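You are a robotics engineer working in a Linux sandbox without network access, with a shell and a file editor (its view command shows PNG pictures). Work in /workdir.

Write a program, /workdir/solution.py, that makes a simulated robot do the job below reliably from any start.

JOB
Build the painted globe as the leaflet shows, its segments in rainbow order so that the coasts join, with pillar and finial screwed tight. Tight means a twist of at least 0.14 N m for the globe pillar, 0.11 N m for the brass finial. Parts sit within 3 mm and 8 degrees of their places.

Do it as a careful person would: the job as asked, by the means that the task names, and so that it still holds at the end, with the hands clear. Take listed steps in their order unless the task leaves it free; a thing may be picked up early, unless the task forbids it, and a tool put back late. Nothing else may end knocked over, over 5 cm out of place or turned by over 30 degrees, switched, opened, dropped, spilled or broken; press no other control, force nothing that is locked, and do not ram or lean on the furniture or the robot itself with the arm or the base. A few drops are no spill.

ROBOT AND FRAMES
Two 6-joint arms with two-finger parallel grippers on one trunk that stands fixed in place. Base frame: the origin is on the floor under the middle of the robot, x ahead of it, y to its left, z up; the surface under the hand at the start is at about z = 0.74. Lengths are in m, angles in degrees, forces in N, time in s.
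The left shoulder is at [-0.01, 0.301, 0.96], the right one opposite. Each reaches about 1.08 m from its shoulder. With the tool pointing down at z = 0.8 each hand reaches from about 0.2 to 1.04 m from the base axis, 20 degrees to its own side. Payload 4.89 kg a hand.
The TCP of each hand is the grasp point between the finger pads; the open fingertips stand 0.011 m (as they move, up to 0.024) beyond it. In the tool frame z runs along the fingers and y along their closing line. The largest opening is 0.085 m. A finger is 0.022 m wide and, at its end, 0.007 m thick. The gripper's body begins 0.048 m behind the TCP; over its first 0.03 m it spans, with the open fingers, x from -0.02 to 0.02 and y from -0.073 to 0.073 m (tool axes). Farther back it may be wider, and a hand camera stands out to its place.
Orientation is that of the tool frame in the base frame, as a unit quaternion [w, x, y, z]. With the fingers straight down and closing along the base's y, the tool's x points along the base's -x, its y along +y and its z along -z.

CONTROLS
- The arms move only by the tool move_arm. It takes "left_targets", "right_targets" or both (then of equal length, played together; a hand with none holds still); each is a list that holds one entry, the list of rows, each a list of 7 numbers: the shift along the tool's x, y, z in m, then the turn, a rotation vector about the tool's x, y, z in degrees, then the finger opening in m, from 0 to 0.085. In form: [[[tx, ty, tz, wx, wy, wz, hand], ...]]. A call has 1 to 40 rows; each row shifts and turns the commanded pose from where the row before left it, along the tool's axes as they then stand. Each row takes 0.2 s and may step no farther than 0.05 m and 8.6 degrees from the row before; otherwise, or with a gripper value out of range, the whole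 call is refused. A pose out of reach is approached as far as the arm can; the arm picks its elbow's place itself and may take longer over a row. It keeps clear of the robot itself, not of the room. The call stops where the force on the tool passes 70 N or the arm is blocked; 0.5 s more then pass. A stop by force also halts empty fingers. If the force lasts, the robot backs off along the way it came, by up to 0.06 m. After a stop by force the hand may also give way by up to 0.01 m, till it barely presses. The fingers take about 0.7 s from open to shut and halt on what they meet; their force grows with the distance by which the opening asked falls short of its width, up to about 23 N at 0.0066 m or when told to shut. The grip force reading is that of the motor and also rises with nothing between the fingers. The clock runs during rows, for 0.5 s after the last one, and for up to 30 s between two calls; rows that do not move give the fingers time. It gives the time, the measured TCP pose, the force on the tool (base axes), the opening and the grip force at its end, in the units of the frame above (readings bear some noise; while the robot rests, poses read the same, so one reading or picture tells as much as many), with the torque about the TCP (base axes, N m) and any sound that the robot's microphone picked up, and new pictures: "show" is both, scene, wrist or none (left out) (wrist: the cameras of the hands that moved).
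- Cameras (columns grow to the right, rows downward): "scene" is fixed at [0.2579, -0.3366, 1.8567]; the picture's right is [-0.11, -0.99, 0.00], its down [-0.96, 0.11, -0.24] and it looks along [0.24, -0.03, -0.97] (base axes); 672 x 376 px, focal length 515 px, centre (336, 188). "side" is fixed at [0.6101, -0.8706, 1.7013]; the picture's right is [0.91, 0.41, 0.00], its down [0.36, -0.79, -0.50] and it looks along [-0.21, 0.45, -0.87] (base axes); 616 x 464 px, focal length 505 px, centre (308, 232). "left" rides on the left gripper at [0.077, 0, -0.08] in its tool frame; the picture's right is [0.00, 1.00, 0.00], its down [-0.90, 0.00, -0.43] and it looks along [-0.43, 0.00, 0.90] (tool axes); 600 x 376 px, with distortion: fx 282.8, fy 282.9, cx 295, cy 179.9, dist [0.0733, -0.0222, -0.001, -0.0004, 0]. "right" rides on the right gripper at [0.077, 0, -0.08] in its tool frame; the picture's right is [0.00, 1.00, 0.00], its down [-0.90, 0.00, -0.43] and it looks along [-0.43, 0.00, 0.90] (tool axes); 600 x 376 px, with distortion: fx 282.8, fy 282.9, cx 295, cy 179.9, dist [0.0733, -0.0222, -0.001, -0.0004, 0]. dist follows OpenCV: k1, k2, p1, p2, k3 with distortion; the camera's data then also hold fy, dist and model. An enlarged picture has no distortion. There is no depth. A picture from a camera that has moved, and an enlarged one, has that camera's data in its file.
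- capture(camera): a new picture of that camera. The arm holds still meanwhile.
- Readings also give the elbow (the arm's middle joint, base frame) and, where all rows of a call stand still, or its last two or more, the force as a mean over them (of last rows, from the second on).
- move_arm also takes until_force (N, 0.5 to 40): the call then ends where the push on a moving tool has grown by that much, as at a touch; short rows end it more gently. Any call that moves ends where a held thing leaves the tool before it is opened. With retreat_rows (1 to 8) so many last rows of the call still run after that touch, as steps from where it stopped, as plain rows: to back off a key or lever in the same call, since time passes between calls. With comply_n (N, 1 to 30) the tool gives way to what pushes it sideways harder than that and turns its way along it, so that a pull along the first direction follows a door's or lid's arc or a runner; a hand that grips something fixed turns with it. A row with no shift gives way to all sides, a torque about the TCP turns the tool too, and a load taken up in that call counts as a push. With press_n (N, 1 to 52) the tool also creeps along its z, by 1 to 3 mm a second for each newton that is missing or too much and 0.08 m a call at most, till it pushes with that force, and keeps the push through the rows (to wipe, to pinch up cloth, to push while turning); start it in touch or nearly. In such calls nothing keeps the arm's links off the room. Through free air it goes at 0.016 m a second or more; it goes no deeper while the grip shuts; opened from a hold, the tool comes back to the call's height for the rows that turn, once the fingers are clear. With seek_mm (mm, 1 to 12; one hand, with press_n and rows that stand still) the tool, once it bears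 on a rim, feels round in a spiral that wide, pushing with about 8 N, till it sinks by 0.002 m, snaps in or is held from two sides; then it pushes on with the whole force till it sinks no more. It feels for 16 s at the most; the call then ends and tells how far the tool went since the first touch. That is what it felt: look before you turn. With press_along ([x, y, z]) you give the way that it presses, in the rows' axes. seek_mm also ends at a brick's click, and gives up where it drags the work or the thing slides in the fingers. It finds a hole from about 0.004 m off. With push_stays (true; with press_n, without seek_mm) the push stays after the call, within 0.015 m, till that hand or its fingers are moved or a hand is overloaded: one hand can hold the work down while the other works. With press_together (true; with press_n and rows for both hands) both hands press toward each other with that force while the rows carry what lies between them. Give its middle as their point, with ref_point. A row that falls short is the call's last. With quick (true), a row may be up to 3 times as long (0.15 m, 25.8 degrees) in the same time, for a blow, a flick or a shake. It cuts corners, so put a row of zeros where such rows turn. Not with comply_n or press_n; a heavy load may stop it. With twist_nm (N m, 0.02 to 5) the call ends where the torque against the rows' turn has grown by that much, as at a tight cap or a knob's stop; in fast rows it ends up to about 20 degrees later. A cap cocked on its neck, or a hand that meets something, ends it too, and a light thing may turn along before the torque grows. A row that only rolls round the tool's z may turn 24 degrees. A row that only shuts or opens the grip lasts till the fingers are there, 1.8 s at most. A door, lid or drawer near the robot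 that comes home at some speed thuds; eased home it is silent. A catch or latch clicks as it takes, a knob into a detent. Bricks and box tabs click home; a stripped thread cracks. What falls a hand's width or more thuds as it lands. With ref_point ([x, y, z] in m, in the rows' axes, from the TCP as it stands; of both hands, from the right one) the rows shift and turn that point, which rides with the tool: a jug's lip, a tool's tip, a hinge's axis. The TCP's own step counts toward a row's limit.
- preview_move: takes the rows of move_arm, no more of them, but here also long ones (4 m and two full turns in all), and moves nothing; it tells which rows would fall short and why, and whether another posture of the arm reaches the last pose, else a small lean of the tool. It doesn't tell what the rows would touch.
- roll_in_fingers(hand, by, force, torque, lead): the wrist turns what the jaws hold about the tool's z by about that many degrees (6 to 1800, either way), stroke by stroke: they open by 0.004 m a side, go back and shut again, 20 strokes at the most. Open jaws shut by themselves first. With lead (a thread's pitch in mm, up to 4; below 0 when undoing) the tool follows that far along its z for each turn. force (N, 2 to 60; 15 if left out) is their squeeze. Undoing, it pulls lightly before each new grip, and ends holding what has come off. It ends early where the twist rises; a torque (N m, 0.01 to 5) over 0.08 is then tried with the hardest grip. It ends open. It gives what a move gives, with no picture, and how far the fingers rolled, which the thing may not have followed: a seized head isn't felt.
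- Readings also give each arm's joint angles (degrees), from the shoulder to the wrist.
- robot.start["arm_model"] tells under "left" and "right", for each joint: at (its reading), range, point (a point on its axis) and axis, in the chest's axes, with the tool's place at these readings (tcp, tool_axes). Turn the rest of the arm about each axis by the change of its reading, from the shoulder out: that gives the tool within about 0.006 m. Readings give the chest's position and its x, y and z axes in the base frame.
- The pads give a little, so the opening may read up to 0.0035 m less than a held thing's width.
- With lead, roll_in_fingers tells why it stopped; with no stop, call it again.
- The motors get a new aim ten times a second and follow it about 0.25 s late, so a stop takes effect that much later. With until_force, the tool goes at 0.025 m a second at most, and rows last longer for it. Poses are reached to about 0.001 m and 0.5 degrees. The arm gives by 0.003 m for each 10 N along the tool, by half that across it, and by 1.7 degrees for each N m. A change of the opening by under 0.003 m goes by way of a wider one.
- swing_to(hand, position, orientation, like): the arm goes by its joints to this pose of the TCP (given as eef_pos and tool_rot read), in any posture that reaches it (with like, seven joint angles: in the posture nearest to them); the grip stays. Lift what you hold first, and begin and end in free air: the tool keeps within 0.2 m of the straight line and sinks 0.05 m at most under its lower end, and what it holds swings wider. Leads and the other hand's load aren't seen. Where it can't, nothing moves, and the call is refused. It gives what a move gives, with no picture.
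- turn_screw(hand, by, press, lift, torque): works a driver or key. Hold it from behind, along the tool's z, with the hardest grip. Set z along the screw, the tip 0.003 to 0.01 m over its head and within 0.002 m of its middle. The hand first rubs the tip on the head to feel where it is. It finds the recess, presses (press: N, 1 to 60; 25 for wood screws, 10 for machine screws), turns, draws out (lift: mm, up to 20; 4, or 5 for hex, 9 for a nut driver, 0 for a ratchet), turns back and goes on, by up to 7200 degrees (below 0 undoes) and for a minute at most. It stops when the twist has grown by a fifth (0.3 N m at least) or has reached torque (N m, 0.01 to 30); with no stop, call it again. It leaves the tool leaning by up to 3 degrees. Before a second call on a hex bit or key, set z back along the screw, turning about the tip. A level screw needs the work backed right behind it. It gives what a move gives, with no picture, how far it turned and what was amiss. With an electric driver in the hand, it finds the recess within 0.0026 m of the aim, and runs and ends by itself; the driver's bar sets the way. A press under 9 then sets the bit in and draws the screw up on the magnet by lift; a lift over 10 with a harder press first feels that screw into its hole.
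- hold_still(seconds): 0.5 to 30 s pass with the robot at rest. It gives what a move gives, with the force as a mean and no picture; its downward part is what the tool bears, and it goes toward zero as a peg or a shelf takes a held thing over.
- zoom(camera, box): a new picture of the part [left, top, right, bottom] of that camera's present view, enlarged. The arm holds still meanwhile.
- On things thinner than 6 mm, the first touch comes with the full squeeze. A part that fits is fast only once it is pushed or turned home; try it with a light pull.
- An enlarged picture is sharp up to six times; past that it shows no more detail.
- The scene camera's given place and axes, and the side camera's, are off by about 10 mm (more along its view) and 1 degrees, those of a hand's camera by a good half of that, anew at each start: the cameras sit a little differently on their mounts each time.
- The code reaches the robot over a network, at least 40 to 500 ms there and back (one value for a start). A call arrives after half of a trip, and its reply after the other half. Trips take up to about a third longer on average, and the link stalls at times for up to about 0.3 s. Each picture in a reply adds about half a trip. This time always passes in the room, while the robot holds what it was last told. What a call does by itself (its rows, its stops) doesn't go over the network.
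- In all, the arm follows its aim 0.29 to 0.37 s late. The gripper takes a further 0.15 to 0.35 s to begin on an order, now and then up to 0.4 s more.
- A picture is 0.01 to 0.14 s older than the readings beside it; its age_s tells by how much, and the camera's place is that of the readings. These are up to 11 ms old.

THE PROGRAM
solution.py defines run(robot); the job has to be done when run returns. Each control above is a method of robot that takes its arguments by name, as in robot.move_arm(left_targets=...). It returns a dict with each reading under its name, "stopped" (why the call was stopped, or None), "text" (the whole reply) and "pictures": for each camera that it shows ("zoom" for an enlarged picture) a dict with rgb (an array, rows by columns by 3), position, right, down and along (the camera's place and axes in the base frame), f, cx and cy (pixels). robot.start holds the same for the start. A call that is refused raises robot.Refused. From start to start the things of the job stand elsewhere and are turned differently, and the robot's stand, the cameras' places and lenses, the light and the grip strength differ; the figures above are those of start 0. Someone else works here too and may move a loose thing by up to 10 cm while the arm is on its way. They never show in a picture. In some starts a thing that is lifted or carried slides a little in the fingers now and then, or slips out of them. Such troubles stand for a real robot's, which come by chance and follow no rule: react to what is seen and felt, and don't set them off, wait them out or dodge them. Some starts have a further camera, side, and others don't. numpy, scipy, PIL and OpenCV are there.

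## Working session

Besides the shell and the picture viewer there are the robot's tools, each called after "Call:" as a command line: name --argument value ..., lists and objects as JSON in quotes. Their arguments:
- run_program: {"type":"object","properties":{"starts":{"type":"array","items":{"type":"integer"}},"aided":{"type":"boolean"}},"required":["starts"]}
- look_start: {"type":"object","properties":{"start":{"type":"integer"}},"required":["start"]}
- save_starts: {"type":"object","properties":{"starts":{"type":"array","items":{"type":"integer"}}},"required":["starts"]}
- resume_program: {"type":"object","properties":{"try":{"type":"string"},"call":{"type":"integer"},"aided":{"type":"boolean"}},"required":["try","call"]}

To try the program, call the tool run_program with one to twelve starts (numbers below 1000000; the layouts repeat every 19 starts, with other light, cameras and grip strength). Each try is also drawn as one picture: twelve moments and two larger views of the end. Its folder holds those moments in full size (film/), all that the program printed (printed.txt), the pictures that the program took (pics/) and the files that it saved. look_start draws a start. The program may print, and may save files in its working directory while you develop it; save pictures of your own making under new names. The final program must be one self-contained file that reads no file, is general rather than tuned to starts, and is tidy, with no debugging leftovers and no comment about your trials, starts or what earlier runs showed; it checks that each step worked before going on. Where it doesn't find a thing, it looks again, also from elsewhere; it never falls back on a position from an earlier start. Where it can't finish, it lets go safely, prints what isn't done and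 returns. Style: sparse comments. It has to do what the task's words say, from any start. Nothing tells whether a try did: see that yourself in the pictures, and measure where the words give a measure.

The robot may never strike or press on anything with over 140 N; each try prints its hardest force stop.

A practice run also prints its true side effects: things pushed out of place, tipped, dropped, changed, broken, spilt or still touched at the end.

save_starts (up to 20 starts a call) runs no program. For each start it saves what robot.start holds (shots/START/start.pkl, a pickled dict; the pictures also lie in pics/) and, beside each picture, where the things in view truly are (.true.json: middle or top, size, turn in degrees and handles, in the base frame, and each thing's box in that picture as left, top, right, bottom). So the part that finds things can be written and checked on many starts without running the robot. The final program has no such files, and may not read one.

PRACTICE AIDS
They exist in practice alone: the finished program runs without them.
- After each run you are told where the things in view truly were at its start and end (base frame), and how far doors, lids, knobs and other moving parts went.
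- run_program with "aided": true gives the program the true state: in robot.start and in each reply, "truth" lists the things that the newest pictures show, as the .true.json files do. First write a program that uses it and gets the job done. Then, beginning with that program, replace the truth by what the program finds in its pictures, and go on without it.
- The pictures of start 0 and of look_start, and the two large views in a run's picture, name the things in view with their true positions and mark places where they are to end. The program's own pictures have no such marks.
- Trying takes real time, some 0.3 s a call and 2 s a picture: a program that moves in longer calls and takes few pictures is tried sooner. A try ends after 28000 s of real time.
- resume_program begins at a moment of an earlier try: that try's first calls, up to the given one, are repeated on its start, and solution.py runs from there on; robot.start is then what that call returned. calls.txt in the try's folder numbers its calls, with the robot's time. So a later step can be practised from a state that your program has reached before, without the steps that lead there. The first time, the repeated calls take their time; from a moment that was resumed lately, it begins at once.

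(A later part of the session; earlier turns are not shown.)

Call:
run_program --starts '[114,124,131,135,136,137,138,139,140,141,142,143]'

```text
start 114: the program ran to its end; ended at 1862 s after 978 calls; force stops 0; side effects: none; picture: runs/037_start114/film.png
truly, at the start (base frame, m): weighted globe foot middle [0.543, -0.27, 0.757], turned 86.0 degrees; south cap middle [0.389, -0.166, 0.793], turned 9.0 degrees; red globe segment middle [0.797, -0.015, 0.771], turned 22.0 degrees; orange globe segment middle [0.685, -0.66, 0.79], turned 39.0 degrees; yellow globe segment middle [0.375, -0.305, 0.79], turned 90.0 degrees; green globe segment middle [0.66, 0.062, 0.755], turned -146.0 degrees; teal globe segment middle [0.43, -0.652, 0.79], turned 77.0 degrees; blue globe segment middle [0.419, -0.059, 0.799], turned 177.0 degrees; purple globe segment middle [0.335, 0.033, 0.79], turned -58.0 degrees; pink globe segment middle [0.536, -0.666, 0.79], turned -74.0 degrees; north cap middle [0.403, -0.436, 0.761], turned -87.0 degrees; globe pillar middle [0.473, 0.039, 0.84], turned -34.0 degrees; brass finial middle [0.573, -0.143, 0.754], turned -143.0 degrees; drying board middle [0.497, -0.55, 0.749], turned -90.0 degrees; drying board middle [0.497, -0.05, 0.749], turned -90.0 degrees; green tree wheel middle [0.512, 0.15, 0.748], turned -163.0 degrees
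truly, at the end (base frame, m): weighted globe foot middle [0.555, -0.259, 0.757], turned 56.0 degrees; south cap middle [0.556, -0.259, 0.855], turned -9.0 degrees; red globe segment middle [0.524, -0.282, 0.874], turned -144.0 degrees; orange globe segment middle [0.549, -0.298, 0.874], turned -99.0 degrees; yellow globe segment middle [0.579, -0.291, 0.874], turned -54.0 degrees; green globe segment middle [0.595, -0.265, 0.874], turned -9.0 degrees; teal globe segment middle [0.588, -0.236, 0.874], turned 37.0 degrees; blue globe segment middle [0.562, -0.219, 0.874], turned 81.0 degrees; purple globe segment middle [0.533, -0.226, 0.874], turned 126.0 degrees; pink globe segment middle [0.517, -0.253, 0.874], turned 171.0 degrees; north cap middle [0.555, -0.259, 0.931], turned -91.0 degrees; globe pillar middle [0.555, -0.259, 0.862], turned -58.0 degrees; brass finial middle [0.555, -0.259, 0.966], turned -13.0 degrees; drying board middle [0.497, -0.55, 0.749], turned -90.0 degrees; leaflet middle [0.808, -0.304, 0.873], turned -78.0 degrees
The globe is built.

start 124: the program ran to its end; ended at 1443 s after 806 calls; force stops 0; side effects: none; picture: runs/037_start124/film.png
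truly, at the start (base frame, m): weighted globe foot middle [0.497, -0.25, 0.757], turned -90.0 degrees; south cap middle [0.398, -0.111, 0.793], turned -91.0 degrees; red globe segment middle [0.486, 0.031, 0.799], turned -79.0 degrees; orange globe segment middle [0.509, -0.463, 0.799], turned -20.0 degrees; yellow globe segment middle [0.343, -0.519, 0.799], turned -82.0 degrees; green globe segment middle [0.598, -0.09, 0.779], turned 159.0 degrees; teal globe segment middle [0.438, -0.632, 0.79], turned 143.0 degrees; blue globe segment middle [0.337, 0.145, 0.771], turned 134.0 degrees; purple globe segment middle [0.651, 0.087, 0.755], turned -9.0 degrees; pink globe segment middle [0.625, -0.253, 0.79], turned -51.0 degrees; north cap middle [0.373, -0.367, 0.761], turned -92.0 degrees; globe pillar middle [0.575, -0.134, 0.84], turned 132.0 degrees; brass finial middle [0.654, -0.414, 0.754], turned 33.0 degrees; drying board middle [0.497, -0.5, 0.749], turned -90.0 degrees; drying board middle [0.506, 0.015, 0.749], turned -97.0 degrees; black spacer middle [0.427, 0.18, 0.744], turned -180.0 degrees
truly, at the end (base frame, m): weighted globe foot middle [0.497, -0.25, 0.757], turned -95.0 degrees; south cap middle [0.497, -0.25, 0.855], turned -90.0 degrees; red globe segment middle [0.469, -0.278, 0.874], turned -135.0 degrees; orange globe segment middle [0.497, -0.29, 0.874], turned -90.0 degrees; yellow globe segment middle [0.525, -0.279, 0.874], turned -45.0 degrees; green globe segment middle [0.537, -0.251, 0.874], turned 0.0 degrees; teal globe segment middle [0.526, -0.223, 0.874], turned 45.0 degrees; blue globe segment middle [0.498, -0.211, 0.874], turned 89.0 degrees; purple globe segment middle [0.469, -0.222, 0.874], turned 134.0 degrees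; pink globe segment middle [0.458, -0.251, 0.874], turned 180.0 degrees; north cap middle [0.497, -0.25, 0.931], turned -93.0 degrees; globe pillar middle [0.497, -0.25, 0.862], turned 137.0 degrees; brass finial middle [0.497, -0.25, 0.967], turned 37.0 degrees; leaflet middle [0.796, -0.271, 0.873], turned -90.0 degrees; drying board middle [0.497, -0.5, 0.749], turned -90.0 degrees; red hill wheel middle [0.497, 0.48, 0.748], turned -146.0 degrees
The globe is built.

start 131: the program ran to its end; ended at 1366 s after 760 calls; force stops 0; side effects: none; picture: runs/037_start131/film.png
truly, at the start (base frame, m): weighted globe foot middle [0.497, -0.4, 0.757], turned -90.0 degrees; south cap middle [0.408, -0.263, 0.793], turned -2.0 degrees; red globe segment middle [0.44, -0.058, 0.79], turned -92.0 degrees; orange globe segment middle [0.636, -0.563, 0.77], turned 144.0 degrees; yellow globe segment middle [0.434, -0.763, 0.79], turned 1.0 degrees; green globe segment middle [0.577, -0.163, 0.799], turned 47.0 degrees; teal globe segment middle [0.597, -0.78, 0.79], turned 77.0 degrees; blue globe segment middle [0.379, -0.366, 0.79], turned -8.0 degrees; purple globe segment middle [0.731, -0.131, 0.79], turned -54.0 degrees; pink globe segment middle [0.424, -0.66, 0.799], turned 115.0 degrees; north cap middle [0.406, -0.53, 0.761], turned -90.0 degrees; globe pillar middle [0.609, -0.33, 0.84], turned 66.0 degrees; brass finial middle [0.531, -0.254, 0.754], turned 73.0 degrees; drying board middle [0.483, -0.648, 0.749], turned -90.0 degrees; green tree wheel middle [0.512, 0.05, 0.748], turned -163.0 degrees; yellow road wheel middle [0.607, 0.08, 0.748], turned -129.0 degrees
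truly, at the end (base frame, m): weighted globe foot middle [0.49, -0.402, 0.757], turned -104.0 degrees; south cap middle [0.49, -0.402, 0.855], turned -2.0 degrees; red globe segment middle [0.461, -0.429, 0.874], turned -137.0 degrees; orange globe segment middle [0.488, -0.442, 0.874], turned -92.0 degrees; yellow globe segment middle [0.516, -0.431, 0.874], turned -47.0 degrees; green globe segment middle [0.529, -0.404, 0.874], turned -2.0 degrees; teal globe segment middle [0.519, -0.376, 0.874], turned 42.0 degrees; blue globe segment middle [0.492, -0.363, 0.874], turned 88.0 degrees; purple globe segment middle [0.463, -0.373, 0.874], turned 132.0 degrees; pink globe segment middle [0.45, -0.401, 0.874], turned 178.0 degrees; north cap middle [0.49, -0.402, 0.931], turned -91.0 degrees; globe pillar middle [0.49, -0.402, 0.862], turned 60.0 degrees; brass finial middle [0.49, -0.402, 0.967], turned 79.0 degrees; drying board middle [0.483, -0.648, 0.749], turned -90.0 degrees; lighthouse tower middle [0.558, 0.684, 0.762], turned -175.0 degrees
The globe is built.

start 135: the program ran to its end; ended at 2773 s after 1616 calls; force stops 0; side effects: none; picture: runs/037_start135/film.png
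truly, at the start (base frame, m): weighted globe foot middle [0.497, -0.25, 0.757], turned -90.0 degrees; south cap middle [0.406, -0.116, 0.793], turned -93.0 degrees; red globe segment middle [0.557, 0.107, 0.79], turned -17.0 degrees; orange globe segment middle [0.558, -0.526, 0.799], turned -96.0 degrees; yellow globe segment middle [0.491, -0.649, 0.79], turned 56.0 degrees; green globe segment middle [0.421, 0.113, 0.79], turned -120.0 degrees; teal globe segment middle [0.603, -0.212, 0.79], turned -1.0 degrees; blue globe segment middle [0.558, -0.122, 0.79], turned -71.0 degrees; purple globe segment middle [0.793, -0.02, 0.79], turned 101.0 degrees; pink globe segment middle [0.646, -0.582, 0.79], turned 60.0 degrees; north cap middle [0.407, -0.381, 0.761], turned -90.0 degrees; globe pillar middle [0.51, -0.394, 0.84], turned -25.0 degrees; brass finial middle [0.404, -0.27, 0.754], turned -6.0 degrees; drying board middle [0.497, 0.0, 0.749], turned -90.0 degrees; drying board middle [0.497, -0.5, 0.749], turned -90.0 degrees; green tree wheel middle [0.512, 0.2, 0.748], turned -163.0 degrees
truly, at the end (base frame, m): weighted globe foot middle [0.516, -0.213, 0.757], turned -132.0 degrees; south cap middle [0.516, -0.213, 0.855], turned -124.0 degrees; red globe segment middle [0.477, -0.22, 0.874], turned -170.0 degrees; orange globe segment middle [0.494, -0.245, 0.874], turned -126.0 degrees; yellow globe segment middle [0.523, -0.252, 0.874], turned -80.0 degrees; green globe segment middle [0.549, -0.236, 0.874], turned -34.0 degrees; teal globe segment middle [0.556, -0.205, 0.874], turned 11.0 degrees; blue globe segment middle [0.539, -0.18, 0.874], turned 56.0 degrees; purple globe segment middle [0.509, -0.173, 0.874], turned 101.0 degrees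; pink globe segment middle [0.483, -0.19, 0.874], turned 145.0 degrees; north cap middle [0.516, -0.213, 0.931], turned -104.0 degrees; globe pillar middle [0.516, -0.213, 0.862], turned -59.0 degrees; brass finial middle [0.516, -0.213, 0.967], turned -16.0 degrees; leaflet middle [0.772, -0.292, 0.873], turned -89.0 degrees; drying board middle [0.497, -0.5, 0.749], turned -90.0 degrees
Looking again: the foot's stud is not where it was seen
Looking again: teal slipped out of the fingers
Looking again: teal does not go into its place
Looking again: green is no longer in the globe
Looking again: teal does not go into its place
Looking again: teal slipped out of the fingers
Looking again: blue does not go into its place
The globe is built.

start 136: the program ran to its end; ended at 2300 s after 1449 calls; force stops 0; side effects: none; picture: runs/037_start136/film.png
truly, at the start (base frame, m): weighted globe foot middle [0.589, -0.358, 0.757], turned 93.0 degrees; south cap middle [0.555, -0.198, 0.793], turned -97.0 degrees; red globe segment middle [0.434, -0.247, 0.79], turned 24.0 degrees; orange globe segment middle [0.648, -0.526, 0.799], turned 144.0 degrees; yellow globe segment middle [0.456, -0.657, 0.771], turned -73.0 degrees; green globe segment middle [0.444, -0.154, 0.79], turned -78.0 degrees; teal globe segment middle [0.536, -0.666, 0.79], turned 155.0 degrees; blue globe segment middle [0.411, 0.07, 0.79], turned 89.0 degrees; purple globe segment middle [0.686, -0.075, 0.799], turned 85.0 degrees; pink globe segment middle [0.54, -0.53, 0.799], turned -93.0 degrees; north cap middle [0.422, -0.422, 0.761], turned -90.0 degrees; globe pillar middle [0.559, 0.074, 0.84], turned 172.0 degrees; brass finial middle [0.724, -0.276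, 0.754], turned -124.0 degrees; drying board middle [0.547, -0.05, 0.749], turned -90.0 degrees; drying board middle [0.558, -0.547, 0.749], turned -89.0 degrees; green tree wheel middle [0.562, 0.15, 0.748], turned -163.0 degrees
truly, at the end (base frame, m): weighted globe foot middle [0.596, -0.362, 0.757], turned 86.0 degrees; south cap middle [0.597, -0.362, 0.855], turned -113.0 degrees; red globe segment middle [0.56, -0.377, 0.874], turned -159.0 degrees; orange globe segment middle [0.581, -0.399, 0.874], turned -114.0 degrees; yellow globe segment middle [0.611, -0.399, 0.874], turned -68.0 degrees; green globe segment middle [0.633, -0.378, 0.874], turned -23.0 degrees; teal globe segment middle [0.634, -0.347, 0.874], turned 23.0 degrees; blue globe segment middle [0.612, -0.325, 0.874], turned 67.0 degrees; purple globe segment middle [0.582, -0.325, 0.874], turned 112.0 degrees; pink globe segment middle [0.56, -0.347, 0.874], turned 156.0 degrees; north cap middle [0.597, -0.362, 0.931], turned -103.0 degrees; globe pillar middle [0.596, -0.362, 0.862], turned 176.0 degrees; brass finial middle [0.596, -0.362, 0.967], turned -124.0 degrees; leaflet middle [0.878, -0.266, 0.873], turned -89.0 degrees; drying board middle [0.547, -0.05, 0.749], turned -90.0 degrees
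Looking again: the foot's stud is not where it was seen
Looking again: red has been moved
Looking again: blue does not go into its place
Looking again: pink slipped out of the fingers
The globe is built.

start 137: the program ran to its end; ended at 1582 s after 888 calls; force stops 0; side effects: none; picture: runs/037_start137/film.png
truly, at the start (base frame, m): weighted globe foot middle [0.497, -0.25, 0.757], turned -90.0 degrees; south cap middle [0.383, -0.114, 0.793], turned 94.0 degrees; red globe segment middle [0.5, 0.116, 0.77], turned -128.0 degrees; orange globe segment middle [0.579, -0.468, 0.799], turned -88.0 degrees; yellow globe segment middle [0.305, -0.588, 0.79], turned -59.0 degrees; green globe segment middle [0.608, -0.325, 0.79], turned 101.0 degrees; teal globe segment middle [0.638, -0.595, 0.79], turned -107.0 degrees; blue globe segment middle [0.388, 0.102, 0.79], turned 174.0 degrees; purple globe segment middle [0.726, 0.042, 0.79], turned -150.0 degrees; pink globe segment middle [0.486, -0.593, 0.79], turned -58.0 degrees; north cap middle [0.397, -0.37, 0.761], turned -90.0 degrees; globe pillar middle [0.391, -0.219, 0.84], turned -152.0 degrees; brass finial middle [0.399, -0.589, 0.754], turned -85.0 degrees; drying board middle [0.497, 0.0, 0.749], turned -90.0 degrees; drying board middle [0.492, -0.489, 0.749], turned -91.0 degrees; black spacer middle [0.427, 0.18, 0.744], turned -180.0 degrees
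truly, at the end (base frame, m): weighted globe foot middle [0.497, -0.251, 0.757], turned -92.0 degrees; south cap middle [0.496, -0.252, 0.855], turned 92.0 degrees; red globe segment middle [0.469, -0.281, 0.874], turned -134.0 degrees; orange globe segment middle [0.497, -0.291, 0.874], turned -88.0 degrees; yellow globe segment middle [0.525, -0.279, 0.874], turned -43.0 degrees; green globe segment middle [0.536, -0.251, 0.874], turned 2.0 degrees; teal globe segment middle [0.524, -0.223, 0.874], turned 47.0 degrees; blue globe segment middle [0.495, -0.212, 0.874], turned 92.0 degrees; purple globe segment middle [0.468, -0.224, 0.874], turned 137.0 degrees; pink globe segment middle [0.457, -0.252, 0.874], turned -179.0 degrees; north cap middle [0.496, -0.252, 0.931], turned -91.0 degrees; globe pillar middle [0.497, -0.251, 0.862], turned -145.0 degrees; brass finial middle [0.497, -0.251, 0.967], turned -86.0 degrees; leaflet middle [0.824, -0.263, 0.873], turned -75.0 degrees; drying board middle [0.492, -0.489, 0.749], turned -91.0 degrees; red hill wheel middle [0.497, 0.48, 0.748], turned -146.0 degrees
Looking again: yellow slipped out of the fingers
The globe is built.

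start 138: the program ran to its end; ended at 1385 s after 754 calls; force stops 0; side effects: none; picture: runs/037_start138/film.png
truly, at the start (base frame, m): weighted globe foot middle [0.497, -0.35, 0.757], turned -90.0 degrees; south cap middle [0.37, -0.23, 0.793], turned -89.0 degrees; red globe segment middle [0.41, 0.009, 0.771], turned 55.0 degrees; orange globe segment middle [0.637, -0.421, 0.79], turned 97.0 degrees; yellow globe segment middle [0.369, -0.671, 0.79], turned -37.0 degrees; green globe segment middle [0.546, -0.204, 0.79], turned 42.0 degrees; teal globe segment middle [0.603, -0.532, 0.771], turned 61.0 degrees; blue globe segment middle [0.438, -0.119, 0.799], turned -169.0 degrees; purple globe segment middle [0.636, 0.04, 0.77], turned -179.0 degrees; pink globe segment middle [0.468, -0.612, 0.799], turned 86.0 degrees; north cap middle [0.408, -0.477, 0.761], turned -94.0 degrees; globe pillar middle [0.383, -0.33, 0.84], turned -125.0 degrees; brass finial middle [0.656, -0.271, 0.754], turned -38.0 degrees; drying board middle [0.476, -0.093, 0.749], turned -87.0 degrees; green tree wheel middle [0.512, 0.1, 0.748], turned -163.0 degrees; yellow road wheel middle [0.607, 0.13, 0.748], turned -129.0 degrees
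truly, at the end (base frame, m): weighted globe foot middle [0.494, -0.349, 0.757], turned -96.0 degrees; south cap middle [0.493, -0.349, 0.855], turned -92.0 degrees; red globe segment middle [0.465, -0.376, 0.874], turned -137.0 degrees; orange globe segment middle [0.492, -0.389, 0.874], turned -91.0 degrees; yellow globe segment middle [0.521, -0.378, 0.874], turned -46.0 degrees; green globe segment middle [0.533, -0.35, 0.874], turned -2.0 degrees; teal globe segment middle [0.522, -0.322, 0.874], turned 44.0 degrees; blue globe segment middle [0.495, -0.31, 0.874], turned 89.0 degrees; purple globe segment middle [0.466, -0.32, 0.874], turned 134.0 degrees; pink globe segment middle [0.454, -0.348, 0.874], turned 178.0 degrees; north cap middle [0.494, -0.349, 0.931], turned -95.0 degrees; globe pillar middle [0.494, -0.349, 0.862], turned -120.0 degrees; brass finial middle [0.494, -0.349, 0.967], turned -35.0 degrees; drying board middle [0.509, -0.618, 0.749], turned -94.0 degrees; leaflet middle [0.814, -0.242, 0.873], turned -82.0 degrees
The globe is built.

start 139: the program ran to its end; ended at 1228 s after 746 calls; force stops 0; side effects: none; picture: runs/037_start139/film.png
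truly, at the start (base frame, m): weighted globe foot middle [0.533, -0.295, 0.757], turned -88.0 degrees; south cap middle [0.468, -0.152, 0.793], turned -3.0 degrees; red globe segment middle [0.587, -0.144, 0.79], turned -117.0 degrees; orange globe segment middle [0.712, -0.269, 0.79], turned -180.0 degrees; yellow globe segment middle [0.466, -0.566, 0.799], turned 20.0 degrees; green globe segment middle [0.495, 0.022, 0.79], turned 31.0 degrees; teal globe segment middle [0.716, -0.364, 0.79], turned 94.0 degrees; blue globe segment middle [0.462, 0.088, 0.771], turned -133.0 degrees; purple globe segment middle [0.813, -0.03, 0.79], turned -46.0 degrees; pink globe segment middle [0.469, -0.652, 0.79], turned 83.0 degrees; north cap middle [0.434, -0.433, 0.761], turned -88.0 degrees; globe pillar middle [0.411, -0.267, 0.84], turned 103.0 degrees; brass finial middle [0.733, -0.454, 0.754], turned -81.0 degrees; drying board middle [0.543, -0.037, 0.749], turned -92.0 degrees; black spacer middle [0.491, 0.131, 0.744], turned -145.0 degrees; green tree wheel middle [0.562, 0.15, 0.748], turned -163.0 degrees
truly, at the end (base frame, m): weighted globe foot middle [0.532, -0.296, 0.757], turned -92.0 degrees; south cap middle [0.532, -0.297, 0.855], turned -7.0 degrees; red globe segment middle [0.501, -0.321, 0.874], turned -143.0 degrees; orange globe segment middle [0.527, -0.336, 0.874], turned -97.0 degrees; yellow globe segment middle [0.556, -0.328, 0.874], turned -53.0 degrees; green globe segment middle [0.571, -0.302, 0.874], turned -7.0 degrees; teal globe segment middle [0.563, -0.273, 0.874], turned 38.0 degrees; blue globe segment middle [0.537, -0.257, 0.874], turned 83.0 degrees; purple globe segment middle [0.508, -0.265, 0.874], turned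 128.0 degrees; pink globe segment middle [0.493, -0.291, 0.874], turned 172.0 degrees; north cap middle [0.532, -0.296, 0.931], turned -101.0 degrees; globe pillar middle [0.532, -0.296, 0.862], turned 100.0 degrees; brass finial middle [0.532, -0.296, 0.966], turned -84.0 degrees; leaflet middle [0.885, -0.309, 0.873], turned -85.0 degrees; drying board middle [0.547, -0.55, 0.749], turned -90.0 degrees
The globe is built.

start 140: the program ran to its end; ended at 1329 s after 776 calls; force stops 0; side effects: none; picture: runs/037_start140/film.png
truly, at the start (base frame, m): weighted globe foot middle [0.559, -0.247, 0.757], turned 144.0 degrees; south cap middle [0.399, -0.134, 0.793], turned -85.0 degrees; red globe segment middle [0.51, 0.094, 0.79], turned 142.0 degrees; orange globe segment middle [0.673, -0.419, 0.79], turned -38.0 degrees; yellow globe segment middle [0.343, -0.533, 0.799], turned -169.0 degrees; green globe segment middle [0.519, -0.022, 0.799], turned -91.0 degrees; teal globe segment middle [0.76, -0.441, 0.79], turned -87.0 degrees; blue globe segment middle [0.348, 0.068, 0.79], turned -46.0 degrees; purple globe segment middle [0.554, -0.133, 0.755], turned 33.0 degrees; pink globe segment middle [0.4, -0.626, 0.79], turned -116.0 degrees; north cap middle [0.396, -0.359, 0.761], turned -89.0 degrees; globe pillar middle [0.603, 0.103, 0.84], turned 18.0 degrees; brass finial middle [0.39, -0.225, 0.754], turned 22.0 degrees; drying board middle [0.478, -0.018, 0.749], turned -91.0 degrees; drying board middle [0.497, -0.5, 0.749], turned -90.0 degrees; leaflet middle [0.806, -0.143, 0.873], turned -95.0 degrees
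truly, at the end (base frame, m): weighted globe foot middle [0.559, -0.248, 0.757], turned 143.0 degrees; south cap middle [0.559, -0.248, 0.855], turned -86.0 degrees; red globe segment middle [0.532, -0.278, 0.874], turned -131.0 degrees; orange globe segment middle [0.561, -0.287, 0.874], turned -86.0 degrees; yellow globe segment middle [0.588, -0.274, 0.874], turned -41.0 degrees; green globe segment middle [0.598, -0.246, 0.874], turned 4.0 degrees; teal globe segment middle [0.585, -0.218, 0.874], turned 48.0 degrees; blue globe segment middle [0.557, -0.208, 0.874], turned 93.0 degrees; purple globe segment middle [0.529, -0.222, 0.874], turned 138.0 degrees; pink globe segment middle [0.519, -0.251, 0.874], turned -177.0 degrees; north cap middle [0.558, -0.248, 0.931], turned -88.0 degrees; globe pillar middle [0.559, -0.248, 0.862], turned 28.0 degrees; brass finial middle [0.559, -0.248, 0.967], turned 24.0 degrees; drying board middle [0.497, -0.5, 0.749], turned -90.0 degrees; leaflet middle [0.806, -0.143, 0.873], turned -95.0 degrees; red hill wheel middle [0.497, 0.48, 0.748], turned -146.0 degrees
The globe is built.

start 141: the program ran to its end; ended at 1266 s after 756 calls; force stops 0; side effects: none; picture: runs/037_start141/film.png
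truly, at the start (base frame, m): weighted globe foot middle [0.497, -0.35, 0.757], turned -90.0 degrees; south cap middle [0.397, -0.23, 0.793], turned -90.0 degrees; red globe segment middle [0.493, -0.014, 0.79], turned -144.0 degrees; orange globe segment middle [0.588, -0.486, 0.77], turned -67.0 degrees; yellow globe segment middle [0.659, -0.397, 0.771], turned 144.0 degrees; green globe segment middle [0.362, -0.353, 0.79], turned -56.0 degrees; teal globe segment middle [0.494, -0.683, 0.79], turned 134.0 degrees; blue globe segment middle [0.464, -0.126, 0.799], turned 111.0 degrees; purple globe segment middle [0.707, -0.079, 0.79], turned -63.0 degrees; pink globe segment middle [0.385, -0.714, 0.79], turned 83.0 degrees; north cap middle [0.394, -0.489, 0.761], turned -89.0 degrees; globe pillar middle [0.604, -0.279, 0.84], turned -77.0 degrees; brass finial middle [0.53, -0.219, 0.754], turned 42.0 degrees; drying board middle [0.497, -0.1, 0.749], turned -90.0 degrees; black spacer middle [0.427, 0.08, 0.744], turned -180.0 degrees; green tree wheel middle [0.512, 0.1, 0.748], turned -163.0 degrees
truly, at the end (base frame, m): weighted globe foot middle [0.498, -0.351, 0.757], turned -95.0 degrees; south cap middle [0.497, -0.351, 0.855], turned -93.0 degrees; red globe segment middle [0.468, -0.378, 0.874], turned -138.0 degrees; orange globe segment middle [0.495, -0.39, 0.874], turned -93.0 degrees; yellow globe segment middle [0.524, -0.38, 0.874], turned -48.0 degrees; green globe segment middle [0.537, -0.353, 0.874], turned -3.0 degrees; teal globe segment middle [0.527, -0.324, 0.874], turned 42.0 degrees; blue globe segment middle [0.5, -0.311, 0.874], turned 87.0 degrees; purple globe segment middle [0.471, -0.321, 0.874], turned 132.0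 degrees; pink globe segment middle [0.458, -0.349, 0.874], turned 177.0 degrees; north cap middle [0.497, -0.351, 0.931], turned -94.0 degrees; globe pillar middle [0.498, -0.351, 0.862], turned -75.0 degrees; brass finial middle [0.498, -0.351, 0.967], turned 51.0 degrees; leaflet middle [0.811, -0.36, 0.873], turned -91.0 degrees; drying board middle [0.497, -0.6, 0.749], turned -90.0 degrees
The globe is built.

start 142: the program ran to its end; ended at 1604 s after 845 calls; force stops 0; side effects: none; picture: runs/037_start142/film.png
truly, at the start (base frame, m): weighted globe foot middle [0.578, -0.286, 0.757], turned -112.0 degrees; south cap middle [0.397, -0.213, 0.793], turned -8.0 degrees; red globe segment middle [0.572, 0.114, 0.755], turned 159.0 degrees; orange globe segment middle [0.633, -0.462, 0.799], turned 61.0 degrees; yellow globe segment middle [0.556, -0.604, 0.79], turned 86.0 degrees; green globe segment middle [0.354, 0.121, 0.79], turned 166.0 degrees; teal globe segment middle [0.373, -0.648, 0.79], turned 100.0 degrees; blue globe segment middle [0.411, -0.101, 0.79], turned 173.0 degrees; purple globe segment middle [0.53, -0.096, 0.77], turned -23.0 degrees; pink globe segment middle [0.466, -0.606, 0.79], turned 73.0 degrees; north cap middle [0.411, -0.35, 0.761], turned -87.0 degrees; globe pillar middle [0.63, -0.117, 0.84], turned 160.0 degrees; brass finial middle [0.498, -0.12, 0.754], turned 72.0 degrees; drying board middle [0.497, 0.0, 0.749], turned -90.0 degrees; drying board middle [0.511, -0.49, 0.749], turned -92.0 degrees; black spacer middle [0.427, 0.18, 0.744], turned -180.0 degrees
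truly, at the end (base frame, m): weighted globe foot middle [0.582, -0.286, 0.757], turned -121.0 degrees; south cap middle [0.582, -0.286, 0.855], turned -8.0 degrees; red globe segment middle [0.551, -0.161, 0.77], turned -157.0 degrees; orange globe segment middle [0.633, -0.462, 0.799], turned 61.0 degrees; yellow globe segment middle [0.556, -0.604, 0.79], turned 86.0 degrees; green globe segment middle [0.354, 0.121, 0.79], turned 166.0 degrees; teal globe segment middle [0.373, -0.648, 0.79], turned 100.0 degrees; blue globe segment middle [0.411, -0.101, 0.79], turned 173.0 degrees; purple globe segment middle [0.53, -0.096, 0.77], turned -23.0 degrees; pink globe segment middle [0.466, -0.606, 0.79], turned 73.0 degrees; north cap middle [0.411, -0.35, 0.761], turned -87.0 degrees; globe pillar middle [0.582, -0.286, 0.862], turned 158.0 degrees; brass finial middle [0.498, -0.12, 0.754], turned 72.0 degrees; drying board middle [0.511, -0.49, 0.749], turned -92.0 degrees; leaflet middle [0.817, -0.307, 0.873], turned -92.0 degrees; red hill wheel middle [0.497, 0.48, 0.748], turned -146.0 degrees
Looking again: red slipped out of the fingers
Looking again: red was not found
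Looking again: red was not found
Looking again: red was not found
Looking again: red was not found
Looking again: red was not found
Looking again: red was not found
Looking again: red was not found
Not done: red, orange, yellow, green, teal, blue, purple, pink, north, finial

start 143: the program ran to its end; ended at 2267 s after 1237 calls; force stops 0; side effects: none; picture: runs/037_start143/film.png
truly, at the start (base frame, m): weighted globe foot middle [0.497, -0.25, 0.757], turned -90.0 degrees; south cap middle [0.398, -0.111, 0.793], turned -91.0 degrees; red globe segment middle [0.486, 0.031, 0.799], turned -79.0 degrees; orange globe segment middle [0.509, -0.463, 0.799], turned -20.0 degrees; yellow globe segment middle [0.343, -0.519, 0.799], turned -82.0 degrees; green globe segment middle [0.598, -0.09, 0.779], turned 159.0 degrees; teal globe segment middle [0.438, -0.632, 0.79], turned 143.0 degrees; blue globe segment middle [0.337, 0.145, 0.771], turned 134.0 degrees; purple globe segment middle [0.651, 0.087, 0.755], turned -9.0 degrees; pink globe segment middle [0.625, -0.253, 0.79], turned -51.0 degrees; north cap middle [0.373, -0.367, 0.761], turned -92.0 degrees; globe pillar middle [0.575, -0.134, 0.84], turned 132.0 degrees; brass finial middle [0.654, -0.414, 0.754], turned 33.0 degrees; drying board middle [0.497, -0.5, 0.749], turned -90.0 degrees; drying board middle [0.506, 0.015, 0.749], turned -97.0 degrees; black spacer middle [0.427, 0.18, 0.744], turned -180.0 degrees
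truly, at the end (base frame, m): weighted globe foot middle [0.497, -0.25, 0.757], turned -90.0 degrees; south cap middle [0.497, -0.251, 0.855], turned -90.0 degrees; red globe segment middle [0.468, -0.279, 0.874], turned -135.0 degrees; orange globe segment middle [0.496, -0.29, 0.874], turned -90.0 degrees; yellow globe segment middle [0.525, -0.279, 0.874], turned -45.0 degrees; green globe segment middle [0.536, -0.251, 0.874], turned 0.0 degrees; teal globe segment middle [0.525, -0.223, 0.874], turned 44.0 degrees; blue globe segment middle [0.521, -0.088, 0.77], turned 1.0 degrees; purple globe segment middle [0.651, 0.087, 0.755], turned -9.0 degrees; pink globe segment middle [0.625, -0.253, 0.79], turned -51.0 degrees; north cap middle [0.373, -0.367, 0.761], turned -92.0 degrees; globe pillar middle [0.497, -0.25, 0.862], turned 137.0 degrees; brass finial middle [0.654, -0.414, 0.754], turned 33.0 degrees; drying board middle [0.497, -0.5, 0.749], turned -90.0 degrees; red hill wheel middle [0.497, 0.48, 0.748], turned -146.0 degrees
Looking again: green has been moved
Looking again: green slipped out of the fingers
Looking again: blue slipped out of the fingers
Looking again: blue was not found
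Looking again: blue was not found
Looking again: blue was not found
Looking again: blue was not found
Looking again: blue was not found
Looking again: blue was not found
Looking again: blue was not found
Not done: blue, purple, pink, north, finial
```

```bash
cd /workdir; for s in 142:red 143:blue; do r=${s%:*}; c=${s#*:}; grep -n "$c\|survey\|Looking" runs/037_start$r/log.txt | cut -c1-200 | tail -32 | head -20; echo; done
```

```text
111:Looking again: red was not found
114:[466 900s] survey 18 1076 [-1.25 -0.91  2.16] [-0.52  0.35  0.36]
116:[466 900s]   red [([0.547, -0.051, 0.772], 84, 0.32), ([0.547, -0.051, 0.772], 84, 0.31)]
125:[475 935s]   choose red [([0.548, -0.05, 0.765], 81, 0.12), ([0.605, -0.199, 0.756], 66, 0.2), ([0.601, -0.158, 0.751], 46, 0.18)]
126:[484 950s]   choose red [([0.602, -0.177, 0.734], 45, 0.17), ([0.49, -0.165, 0.75], 60, 0.19), ([0.611, -0.164, 0.747], 62, 0.18)]
127:[493 966s]   choose red [([0.544, -0.145, 0.728], 1, 0.15), ([0.611, -0.139, 0.756], 67, 0.17), ([0.6, -0.12, 0.757], 71, 0.17)]
131:Looking again: red was not found
134:[549 1050s] survey 18 1449 [-1.47 -2.05  4.21] [-0.5   0.37  0.35]
136:[549 1050s]   red [([0.547, -0.051, 0.775], 86, 0.31), ([0.536, -0.073, 0.758], 63, 0.31)]
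145:[558 1086s]   choose red [([0.549, -0.05, 0.764], 81, 0.11), ([0.606, -0.194, 0.759], 65, 0.19), ([0.558, -0.17, 0.738], 0, 0.18)]
146:[567 1101s]   choose red [([0.595, -0.17, 0.742], 55, 0.12), ([0.551, -0.095, 0.755], 63, 0.19), ([0.567, -0.097, 0.745], 54, 0.17)]
147:[576 1116s]   choose red [([0.506, -0.101, 0.85], 105, 0.04), ([0.523, -0.108, 0.75], 69, 0.2), ([0.534, -0.15, 0.736], 2, 0.18)]
151:Looking again: red was not found
154:[632 1202s] survey 18 1401 [-1.23 -0.34  1.52] [-0.47  0.37  0.33]
156:[632 1202s]   red [([0.537, -0.072, 0.76], 65, 0.33), ([0.547, -0.051, 0.775], 86, 0.3)]
165:[641 1238s]   choose red [([0.532, -0.075, 0.752], 61, 0.17), ([0.605, -0.182, 0.749], 87, 0.22), ([0.518, -0.22, 0.756], 65, 0.19)]
166:[650 1254s]   choose red [([0.573, -0.218, 0.756], 62, 0.13), ([0.613, -0.17, 0.753], 66, 0.23), ([0.545, -0.095, 0.758], 74, 0.2)]
167:[659 1268s]   choose red [([0.546, -0.141, 0.736], 2, 0.13), ([0.532, -0.103, 0.745], 48, 0.17), ([0.612, -0.124, 0.755], 67, 0.16)]
171:Looking again: red was not found
174:[715 1359s] survey 18 1118 [-1.32 -0.57  1.4 ] [-0.51  0.37  0.33]

209:[811 1504s]   choose blue [([0.508, 0.017, 0.767], 79, 0.11), ([0.556, -0.12, 0.744], 55, 0.21), ([0.505, -0.142, 0.746], 51, 0.19)]
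210:[820 1518s]   choose blue [([0.522, -0.305, 0.973], 110, 0.0)]
214:Looking again: blue was not found
217:[876 1604s] survey 18 1597 [ 5.99 -1.53  4.8 ] [-0.21 -0.    0.37]
219:[876 1604s]   blue [([0.558, -0.1, 0.741], 63, 0.35), ([0.559, -0.087, 0.746], 62, 0.32)]
223:[885 1635s]   choose blue [([0.561, -0.091, 0.737], 63, 0.19), ([0.543, -0.006, 0.825], 164, 0.2), ([0.443, -0.097, 0.755], 64, 0.12)]
224:[894 1650s]   choose blue [([0.492, 0.019, 0.777], 81, 0.11), ([0.588, -0.111, 0.749], 72, 0.19), ([0.578, -0.113, 0.759], 70, 0.18)]
225:[903 1664s]   choose blue [([0.57, -0.081, 0.82], 72, 0.04), ([0.567, -0.085, 0.751], 71, 0.21), ([0.488, 0.018, 0.774], 85, 0.15)]
229:Looking again: blue was not found
232:[959 1750s] survey 18 1271 [ 6.13 -2.28  6.5 ] [-0.2  -0.01  0.36]
234:[959 1750s]   blue [([0.558, -0.108, 0.745], 63, 0.31), ([0.513, 0.018, 0.769], 80, 0.24)]
238:[968 1787s]   choose blue [([0.561, -0.102, 0.742], 64, 0.17), ([0.54, 0.007, 0.777], 82, 0.13), ([0.552, -0.123, 0.749], 64, 0.13)]
239:[977 1801s]   choose blue [([0.51, 0.017, 0.768], 82, 0.12), ([0.489, -0.144, 0.747], 58, 0.25), ([0.56, -0.11, 0.747], 57, 0.22)]
243:Looking again: blue was not found
246:[1033 1889s] survey 18 1759 [ 6.18 -1.92  6.05] [-0.2  -0.04  0.38]
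248:[1033 1889s]   blue [([0.57, -0.101, 0.755], 75, 0.27), ([0.504, 0.016, 0.762], 77, 0.26)]
252:[1042 1924s]   choose blue [([0.567, -0.098, 0.747], 72, 0.18), ([0.539, -0.036, 0.736], 54, 0.13), ([0.558, -0.123, 0.752], 69, 0.13)]
253:[1051 1941s]   choose blue [([0.506, 0.017, 0.767], 80, 0.11), ([0.492, -0.148, 0.752], 62, 0.25), ([0.569, -0.129, 0.747], 66, 0.22)]
254:[1060 1954s]   choose blue [([0.495, -0.036, 0.836], 97, 0.05), ([0.565, -0.073, 0.757], 69, 0.21), ([0.531, 0.015, 0.775], 76, 0.18)]
258:Looking again: blue was not found
```

```bash
cd /workdir && grep -n "stud" -B3 runs/037_start135/log.txt | cut -c1-200; grep -n "level\|\] globe" runs/037_start135/log.txt | head -6 | cut -c1-200;  grep -n "stud" -B3 runs/037_start136/log.txt | cut -c1-200; grep -n "level\|\] globe" runs/037_start136/log.txt | head -5 | cut -c1-200; grep -n "blue does not" -B34 runs/037_start136/log.txt | cut -c1-190
```

```text
16-[49 101s]   choose finial [([0.404, -0.27, 0.737], 0, 0.75), ([0.404, -0.27, 0.737], 0, 0.75), ([0.404, -0.277, 0.752], 126, 0.37)]
17-[58 114s] globe [ 0.48 -0.27 -0.86] 0.0 0.88 [ 497.06 -249.91  737.77] 0.0
18-[58 114s] tops []
19:Looking again: the foot's stud is not where it was seen
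17:[58 114s] globe [ 0.48 -0.27 -0.86] 0.0 0.88 [ 497.06 -249.91  737.77] 0.0
36:[117 214s] globe [-0.3  -0.19 -0.42] 0.0 0.82 [ 489.68 -213.37  738.24] 0.0
38:[120 223s] level 0.27327094291096365 [ 489.68 -213.37  738.52] [-0.7 -1.1  3. ]
57:[190 346s] globe [ 0.59 -0.21  0.  ] 0.0 0.92 [ 505.98 -208.48  738.52] 0.0
64:[220 392s] globe [0.46 0.27 0.  ] 0.0 0.9 [ 506.44 -208.22  738.52] 0.0
73:[260 463s] globe [ 0.21 -0.39  0.  ] 0.0 0.8 [ 506.42 -208.42  738.52] 0.0
25-[55 112s]   choose finial [([0.724, -0.277, 0.739], 0, 0.7), ([0.724, -0.277, 0.739], 0, 0.71), ([0.725, -0.267, 0.746], 91, 0.39)]
26-[64 124s] globe [-0.08 -0.06 -0.88] 0.0 0.84 [ 589.04 -359.38  739.13] 0.0
27-[64 124s] tops []
28:Looking again: the foot's stud is not where it was seen
26:[64 124s] globe [-0.08 -0.06 -0.88] 0.0 0.84 [ 589.04 -359.38  739.13] 0.0
54:[129 233s] globe [ 0.2  -0.34 -0.54] 0.0 0.85 [ 589.14 -359.67  739.41] 0.0
56:[132 241s] level -0.6529778500451444 [ 589.14 -359.67  738.76] [-0.7  0.3  5. ]
84:[235 395s] globe [0.06 0.02 0.  ] 0.0 0.91 [ 591.15 -359.56  738.76] 0.0
92:[265 433s] globe [-0.04 -0.18  0.  ] 0.0 0.91 [ 591.11 -359.74  738.76] 0.0
210-[746 1204s] sink 8.5 [ 3.79  0.73 -0.2 ] [ 3.84 -0.4  -0.4 ] [ 0.75 -0.14]
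211-[749 1208s] in hand teal [ 0.17 -0.04 -0.32] [ 0.02 -1.58  0.29] 0.95 (0, 0)
212-[750 1208s] line up [-0.57  0.2   0.  ] -0.7 0.58 [ 593.08 -361.31  738.76] cam-pose [-0.26 -1.48 -0.32] aim [-0.51  0.1  -1.23]
213-[756 1219s] sink -0.6 [ 1.38  0.78 -0.5 ] [ 0.69  0.46 -0.3 ] [1.77 0.89]
214-[770 1240s] globe [-0.36  0.22  0.  ] -1.4 0.71 [ 593.01 -361.19  738.76] -139.2
215-[770 1240s] tops [0.81, 0.84, 0.79, 0.84]
216-[770 1240s] inspect teal [ 0.25  0.72 -0.13] [0.43 0.39 1.06] 0.9
217-[779 1255s] locate blue 3 0.71 [410.65  59.27 738.39] 0.1
218-[782 1261s] hover blue [ 0.85  0.06 -0.14] 0.91 lean 0 contact 0.011 0.0248
219-[784 1265s] grip 0.0107 [-0.4  0.4 -0.5] [ 0.22 -0.41  0.04]
220-[789 1274s] in hand blue [-2.25 -0.1  -0.21] [-0.74 -0.05  0.08] 0.97 (0, 0)
221-[790 1274s] line up [ 1.05 -0.    0.  ] 0.1 0.65 [ 594.1  -361.    738.76] cam-pose [ 1.79 -2.01 -0.18] aim [-0.21 -0.23  0.29]
222-[800 1290s] sink 8.7 [ 4.04 -0.41 -0.1 ] [4.21 1.4  1.6 ] [ 1.67 -1.46]
223-[803 1293s] in hand blue [ 0.09 -0.13 -0.07] [ 0.48 -1.21  2.74] 0.96 (0, 0)
224-[804 1293s] line up [ 0.44 -0.71  0.  ] -2.3 0.61 [ 594.01 -361.71  738.76] cam-pose [ 1.01 -1.89 -0.24] aim [-0.05  0.   -0.77]
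225-[814 1309s] sink 8.8 [ 3.04 -0.16  0.1 ] [ 4.77 -0.37  1.4 ] [ 1.63 -1.66]
226-[817 1312s] in hand blue [ 0.06 -0.06 -0.17] [-0.01 -1.86  1.15] 0.98 (0, 0)
227-[818 1312s] line up [-0.08 -0.26  0.  ] -1.3 0.72 [ 593.93 -361.97  738.76] cam-pose [ 1.34 -1.84 -0.01] aim [-0.79  0.42 -1.06]
228-[828 1327s] sink 7.3 [ 3.22 -0.81 -0.8 ] [0.77 0.3  0.7 ] [2.44 0.32]
229-[831 1330s] in hand blue [ 0.02 -0.05  0.01] [-0.06 -0.08  0.29] 0.98 (0, 0)
230-[832 1330s] line up [ 0.83 -0.11  0.  ] -1.2 0.61 [ 594.8  -361.95  738.76] cam-pose [ 1.15 -2.02 -0.27] aim [ 0.   -0.03 -0.8 ]
231-[842 1346s] sink 7.7 [ 3.49 -0.41 -1.4 ] [2.01 0.79 1.8 ] [1.98 1.08]
232-[845 1350s] in hand blue [ 0.01 -0.02  0.04] [-0.01 -0.17  0.28] 0.97 (0, 0)
233-[846 1350s] line up [ 0.1  -0.09  0.  ] -1.3 0.69 [ 594.9  -362.04  738.76] cam-pose [ 1.19 -1.97 -0.08] aim [-0.35  0.02 -2.37]
234-[856 1367s] sink 7.6 [3.92 0.2  1.1 ] [4.56 0.61 1.9 ] [0.76 0.77]
235-[859 1370s] in hand blue [ 0.   -0.   -0.02] [ 0.21 -0.23  0.21] 0.98 (0, 0)
236-[860 1370s] line up [ 0.31 -0.63  0.  ] -1.8 0.64 [ 595.16 -362.63  738.76] cam-pose [ 1.17 -2.04 -0.02] aim [ 0.14  0.43 -2.3 ]
237-[871 1389s] sink 7.9 [4.96 0.12 0.7 ] [ 4.9  -0.09  1.2 ] [ 0.84 -0.21]
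238-[874 1392s] in hand blue [ 0.05 -0.01  0.02] [-0.01 -0.18  0.29] 0.97 (0, 0)
239-[875 1392s] line up [-0.63 -0.52  0.  ] -0.8 0.6 [ 594.53 -363.15  738.76] cam-pose [ 1.31 -2.27  0.12] aim [-0.18 -0.39 -1.47]
240-[885 1409s] sink 7.8 [ 4.36  0.65 -1.  ] [ 3.92  0.26 -0.3 ] [ 1.77 -0.26]
241-[888 1413s] in hand blue [-0.01 -0.02  0.01] [-0.   -0.02  0.31] 0.98 (0, 0)
242-[889 1413s] line up [ 0.95 -1.08  0.  ] -1.7 0.63 [ 595.79 -363.97  738.76] cam-pose [ 1.1  -2.29 -0.1 ] aim [ 0.24 -0.87 -1.48]
243-[899 1429s] sink 7.8 [ 2.59 -0.13  0.5 ] [4.81 1.4  0.7 ] [ 1.84 -1.26]
244:Looking again: blue does not go into its place
```

```bash
cd /workdir && for s in 114 124 135 136 137 139; do echo $s; grep "cam-pose" runs/037_start$s/log.txt | sed -E 's/^\[[0-9]+ ([0-9]+s)\].*cam-pose (\[[^]]*\]).*/\1\2/' | tr -s ' ' | awk 'NR<=14 || NR%4==0' | tr '\n' ' '; echo; done; grep -n "bias" src/[a-w]_*.py; sed -n 19,36p runs/037_start135/log.txt | cut -c1-120 | head -5;  grep -c PREVIEW runs/037_start136/log.txt; awk '$1>=58 && $1<=72 {printf "%s:%s:%s ", $1, $2, substr($NF,1,1)}' runs/037_start136/calls.txt
```

```text
114
192s[ 0.18 -0.85 0.23] 390s[-0.09 -0.31 -0. ] 585s[ 2.25 1.11 -0.06] 666s[1.39 1.63 0.11] 687s[ 1.68 1.34 -0.11] 708s[ 1.67 1.64 -0.21] 727s[ 1.64 1.88 -0.01] 745s[1.33 1.58 0.09] 767s[ 1.45 1.85 -0.18] 785s[ 1.23 1.57 -0.46] 879s[0.45 1.03 0.22] 1020s[-0.27 0.17 0.07] 1099s[ 0.17 -0.64 0.02] 1174s[ 1.41 1.66 -0.33] 1210s[ 1.5 1.04 -0.19] 1342s[ 0.13 1.35 -0.25] 
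124
217s[ 0.4 -0.25 0.15] 385s[ 0.24 -0.24 -0.04] 468s[ 0.21 -0.55 -0.01] 534s[ 0.18 -0.43 0.19] 605s[-0.09 -0.49 0.04] 624s[ 0.02 -0.4 -0.15] 751s[ 0.14 -0.48 0.07] 820s[ 0.03 -0.03 0.36] 935s[-0.14 -0.21 0.04] 1062s[-0.13 -0.64 0.01] 1152s[ 0.4 -0.14 -0.08] 1221s[-0.01 -0.12 -0.2 ] 1296s[-0.04 -0.23 0.04] 
135
255s[-0.52 -0.38 0.29] 422s[ 0.17 -1.5 -0.04] 502s[ 0.19 -1.95 0.06] 516s[ 0.45 -1.75 0.24] 580s[1.86 1.37 0.12] 650s[0.49 0.77 0.3 ] 721s[-0.43 -0.87 0.06] 978s[3.2 1.33 0.15] 997s[ 3.4 1. -0.05] 1014s[3.31 1.2 0.25] 1031s[3.58 1.33 0.34] 1045s[3.49 1.13 0.44] 1058s[3.42 0.82 0.23] 1076s[3.27 1.34 0.19] 1452s[-0.23 -0.25 0.34] 1562s[3.56 0.89 0.29] 1623s[3.35 1.03 0.27] 1933s[ 1.75 -2.48 -0.01] 2029s[ 1.7 -2.92 0.19] 2262s[ 1.45 -2.72 0.11] 2540s[-0.21 -0.19 0.15] 
136
273s[ 0.19 -1.71 -0.34] 284s[-0.07 -1.68 0.01] 295s[-0.28 -1.58 -0.14] 304s[-0.17 -1.49 -0.04] 462s[-0.65 -0.53 -0.16] 676s[2.47 0.96 0.08] 689s[2.43 1.09 0.33] 708s[2.73 1.28 0.03] 721s[ 2.65 1.08 -0.06] 738s[ 2.47 1.19 -0.02] 801s[ 1.27 -1.91 -0.09] 820s[ 1.21 -1.57 -0.06] 837s[ 1.13 -2.11 -0.1 ] 858s[ 1.25 -2.01 -0.29] 1046s[-0.25 1.01 0.07] 1208s[-0.26 -1.48 -0.32] 1330s[ 1.15 -2.02 -0.27] 1413s[ 1.1 -2.29 -0.1 ] 1636s[ 0.66 -2.05 -0.09] 1770s[ 2.08 -1.75 0.27] 
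137
164s[ 0.06 -0.05 0.01] 345s[-0.47 0.1 -0.11] 378s[-0.13 -0.27 0.07] 510s[-0.3 -0.43 0.39] 578s[-0.52 -0.51 -0.12] 881s[ 0.36 -0.13 0.36] 948s[-0.74 0.06 0.41] 1026s[-0.19 0.12 0.03] 1044s[-0.17 -0.16 0.95] 1123s[-0.31 0.2 -0.06] 1190s[-0.58 -0.3 0.07] 1261s[ 0. -0.13 -0.04] 1327s[-0.31 0.1 0.18] 1404s[-0.26 -0.16 0.17] 
139
173s[ 0.14 -0.29 -0.45] 339s[ 0.03 -0.42 -0.41] 408s[ 0.56 0.26 -0.5 ] 480s[-0.11 -0.28 -0.17] 546s[-0.55 -0.19 -0.55] 612s[-0.36 -0.37 -0.52] 673s[ 0.24 -0.44 -0.58] 788s[ 0.05 -0.63 -0.27] 856s[-0.12 -0.29 -0.56] 923s[ 0.14 -0.2 -0.62] 991s[ 0.17 -0.3 -0.56] 1056s[ 0.3 -0.29 -0.53] 
src/g_arm.py:14:        self.mount, self.light, self.bias, self.opening = Pose(), np.ones(3), np.zeros(3), WIDE
src/g_arm.py:15:        self.bias = self.picture().tool.p - self.pose.p
src/g_arm.py:24:        return Pose(self.reading("eef_pos") + self.bias, Rotation.from_quat([x, y, z, w]).as_matrix())
Looking again: the foot's stud is not where it was seen
[99 179s] leaflet 561 7 0.98 [ 775.49 -290.94] 0.4
[99 179s] leaflet 232 11 0.96 [790.6  330.96] -0.1
[99 179s] survey 18 1370 [-1.19  9.4   3.22] [ 0.08  0.07 -0.14]
[99 179s]   north [([0.406, -0.38, 0.738], 0, 0.92)]
0
58:115.0:z 59:115.1:p 60:119.7:m 61:119.8:z 62:119.9:p 63:123.5:m 64:123.6:z 65:123.8:p 66:127.5:m 67:131.3:m 68:131.4:p 69:135.2:m 70:139.9:m 71:139.9:z 72:142.0:m 
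```

Call:
save_starts --starts '[114,124,135,136,137,139]'

```text
shots/114: start.pkl, pics/000_scene.true.json, pics/000_right.true.json, pics/000_left.true.json, pics/000_side.true.json
shots/124: start.pkl, pics/000_scene.true.json, pics/000_right.true.json, pics/000_left.true.json, pics/000_side.true.json
shots/135: start.pkl, pics/000_scene.true.json, pics/000_right.true.json, pics/000_left.true.json, pics/000_side.true.json
shots/136: start.pkl, pics/000_scene.true.json, pics/000_right.true.json, pics/000_left.true.json, pics/000_side.true.json
shots/137: start.pkl, pics/000_scene.true.json, pics/000_right.true.json, pics/000_left.true.json, pics/000_side.true.json
shots/139: start.pkl, pics/000_scene.true.json, pics/000_right.true.json, pics/000_left.true.json, pics/000_side.true.json
```

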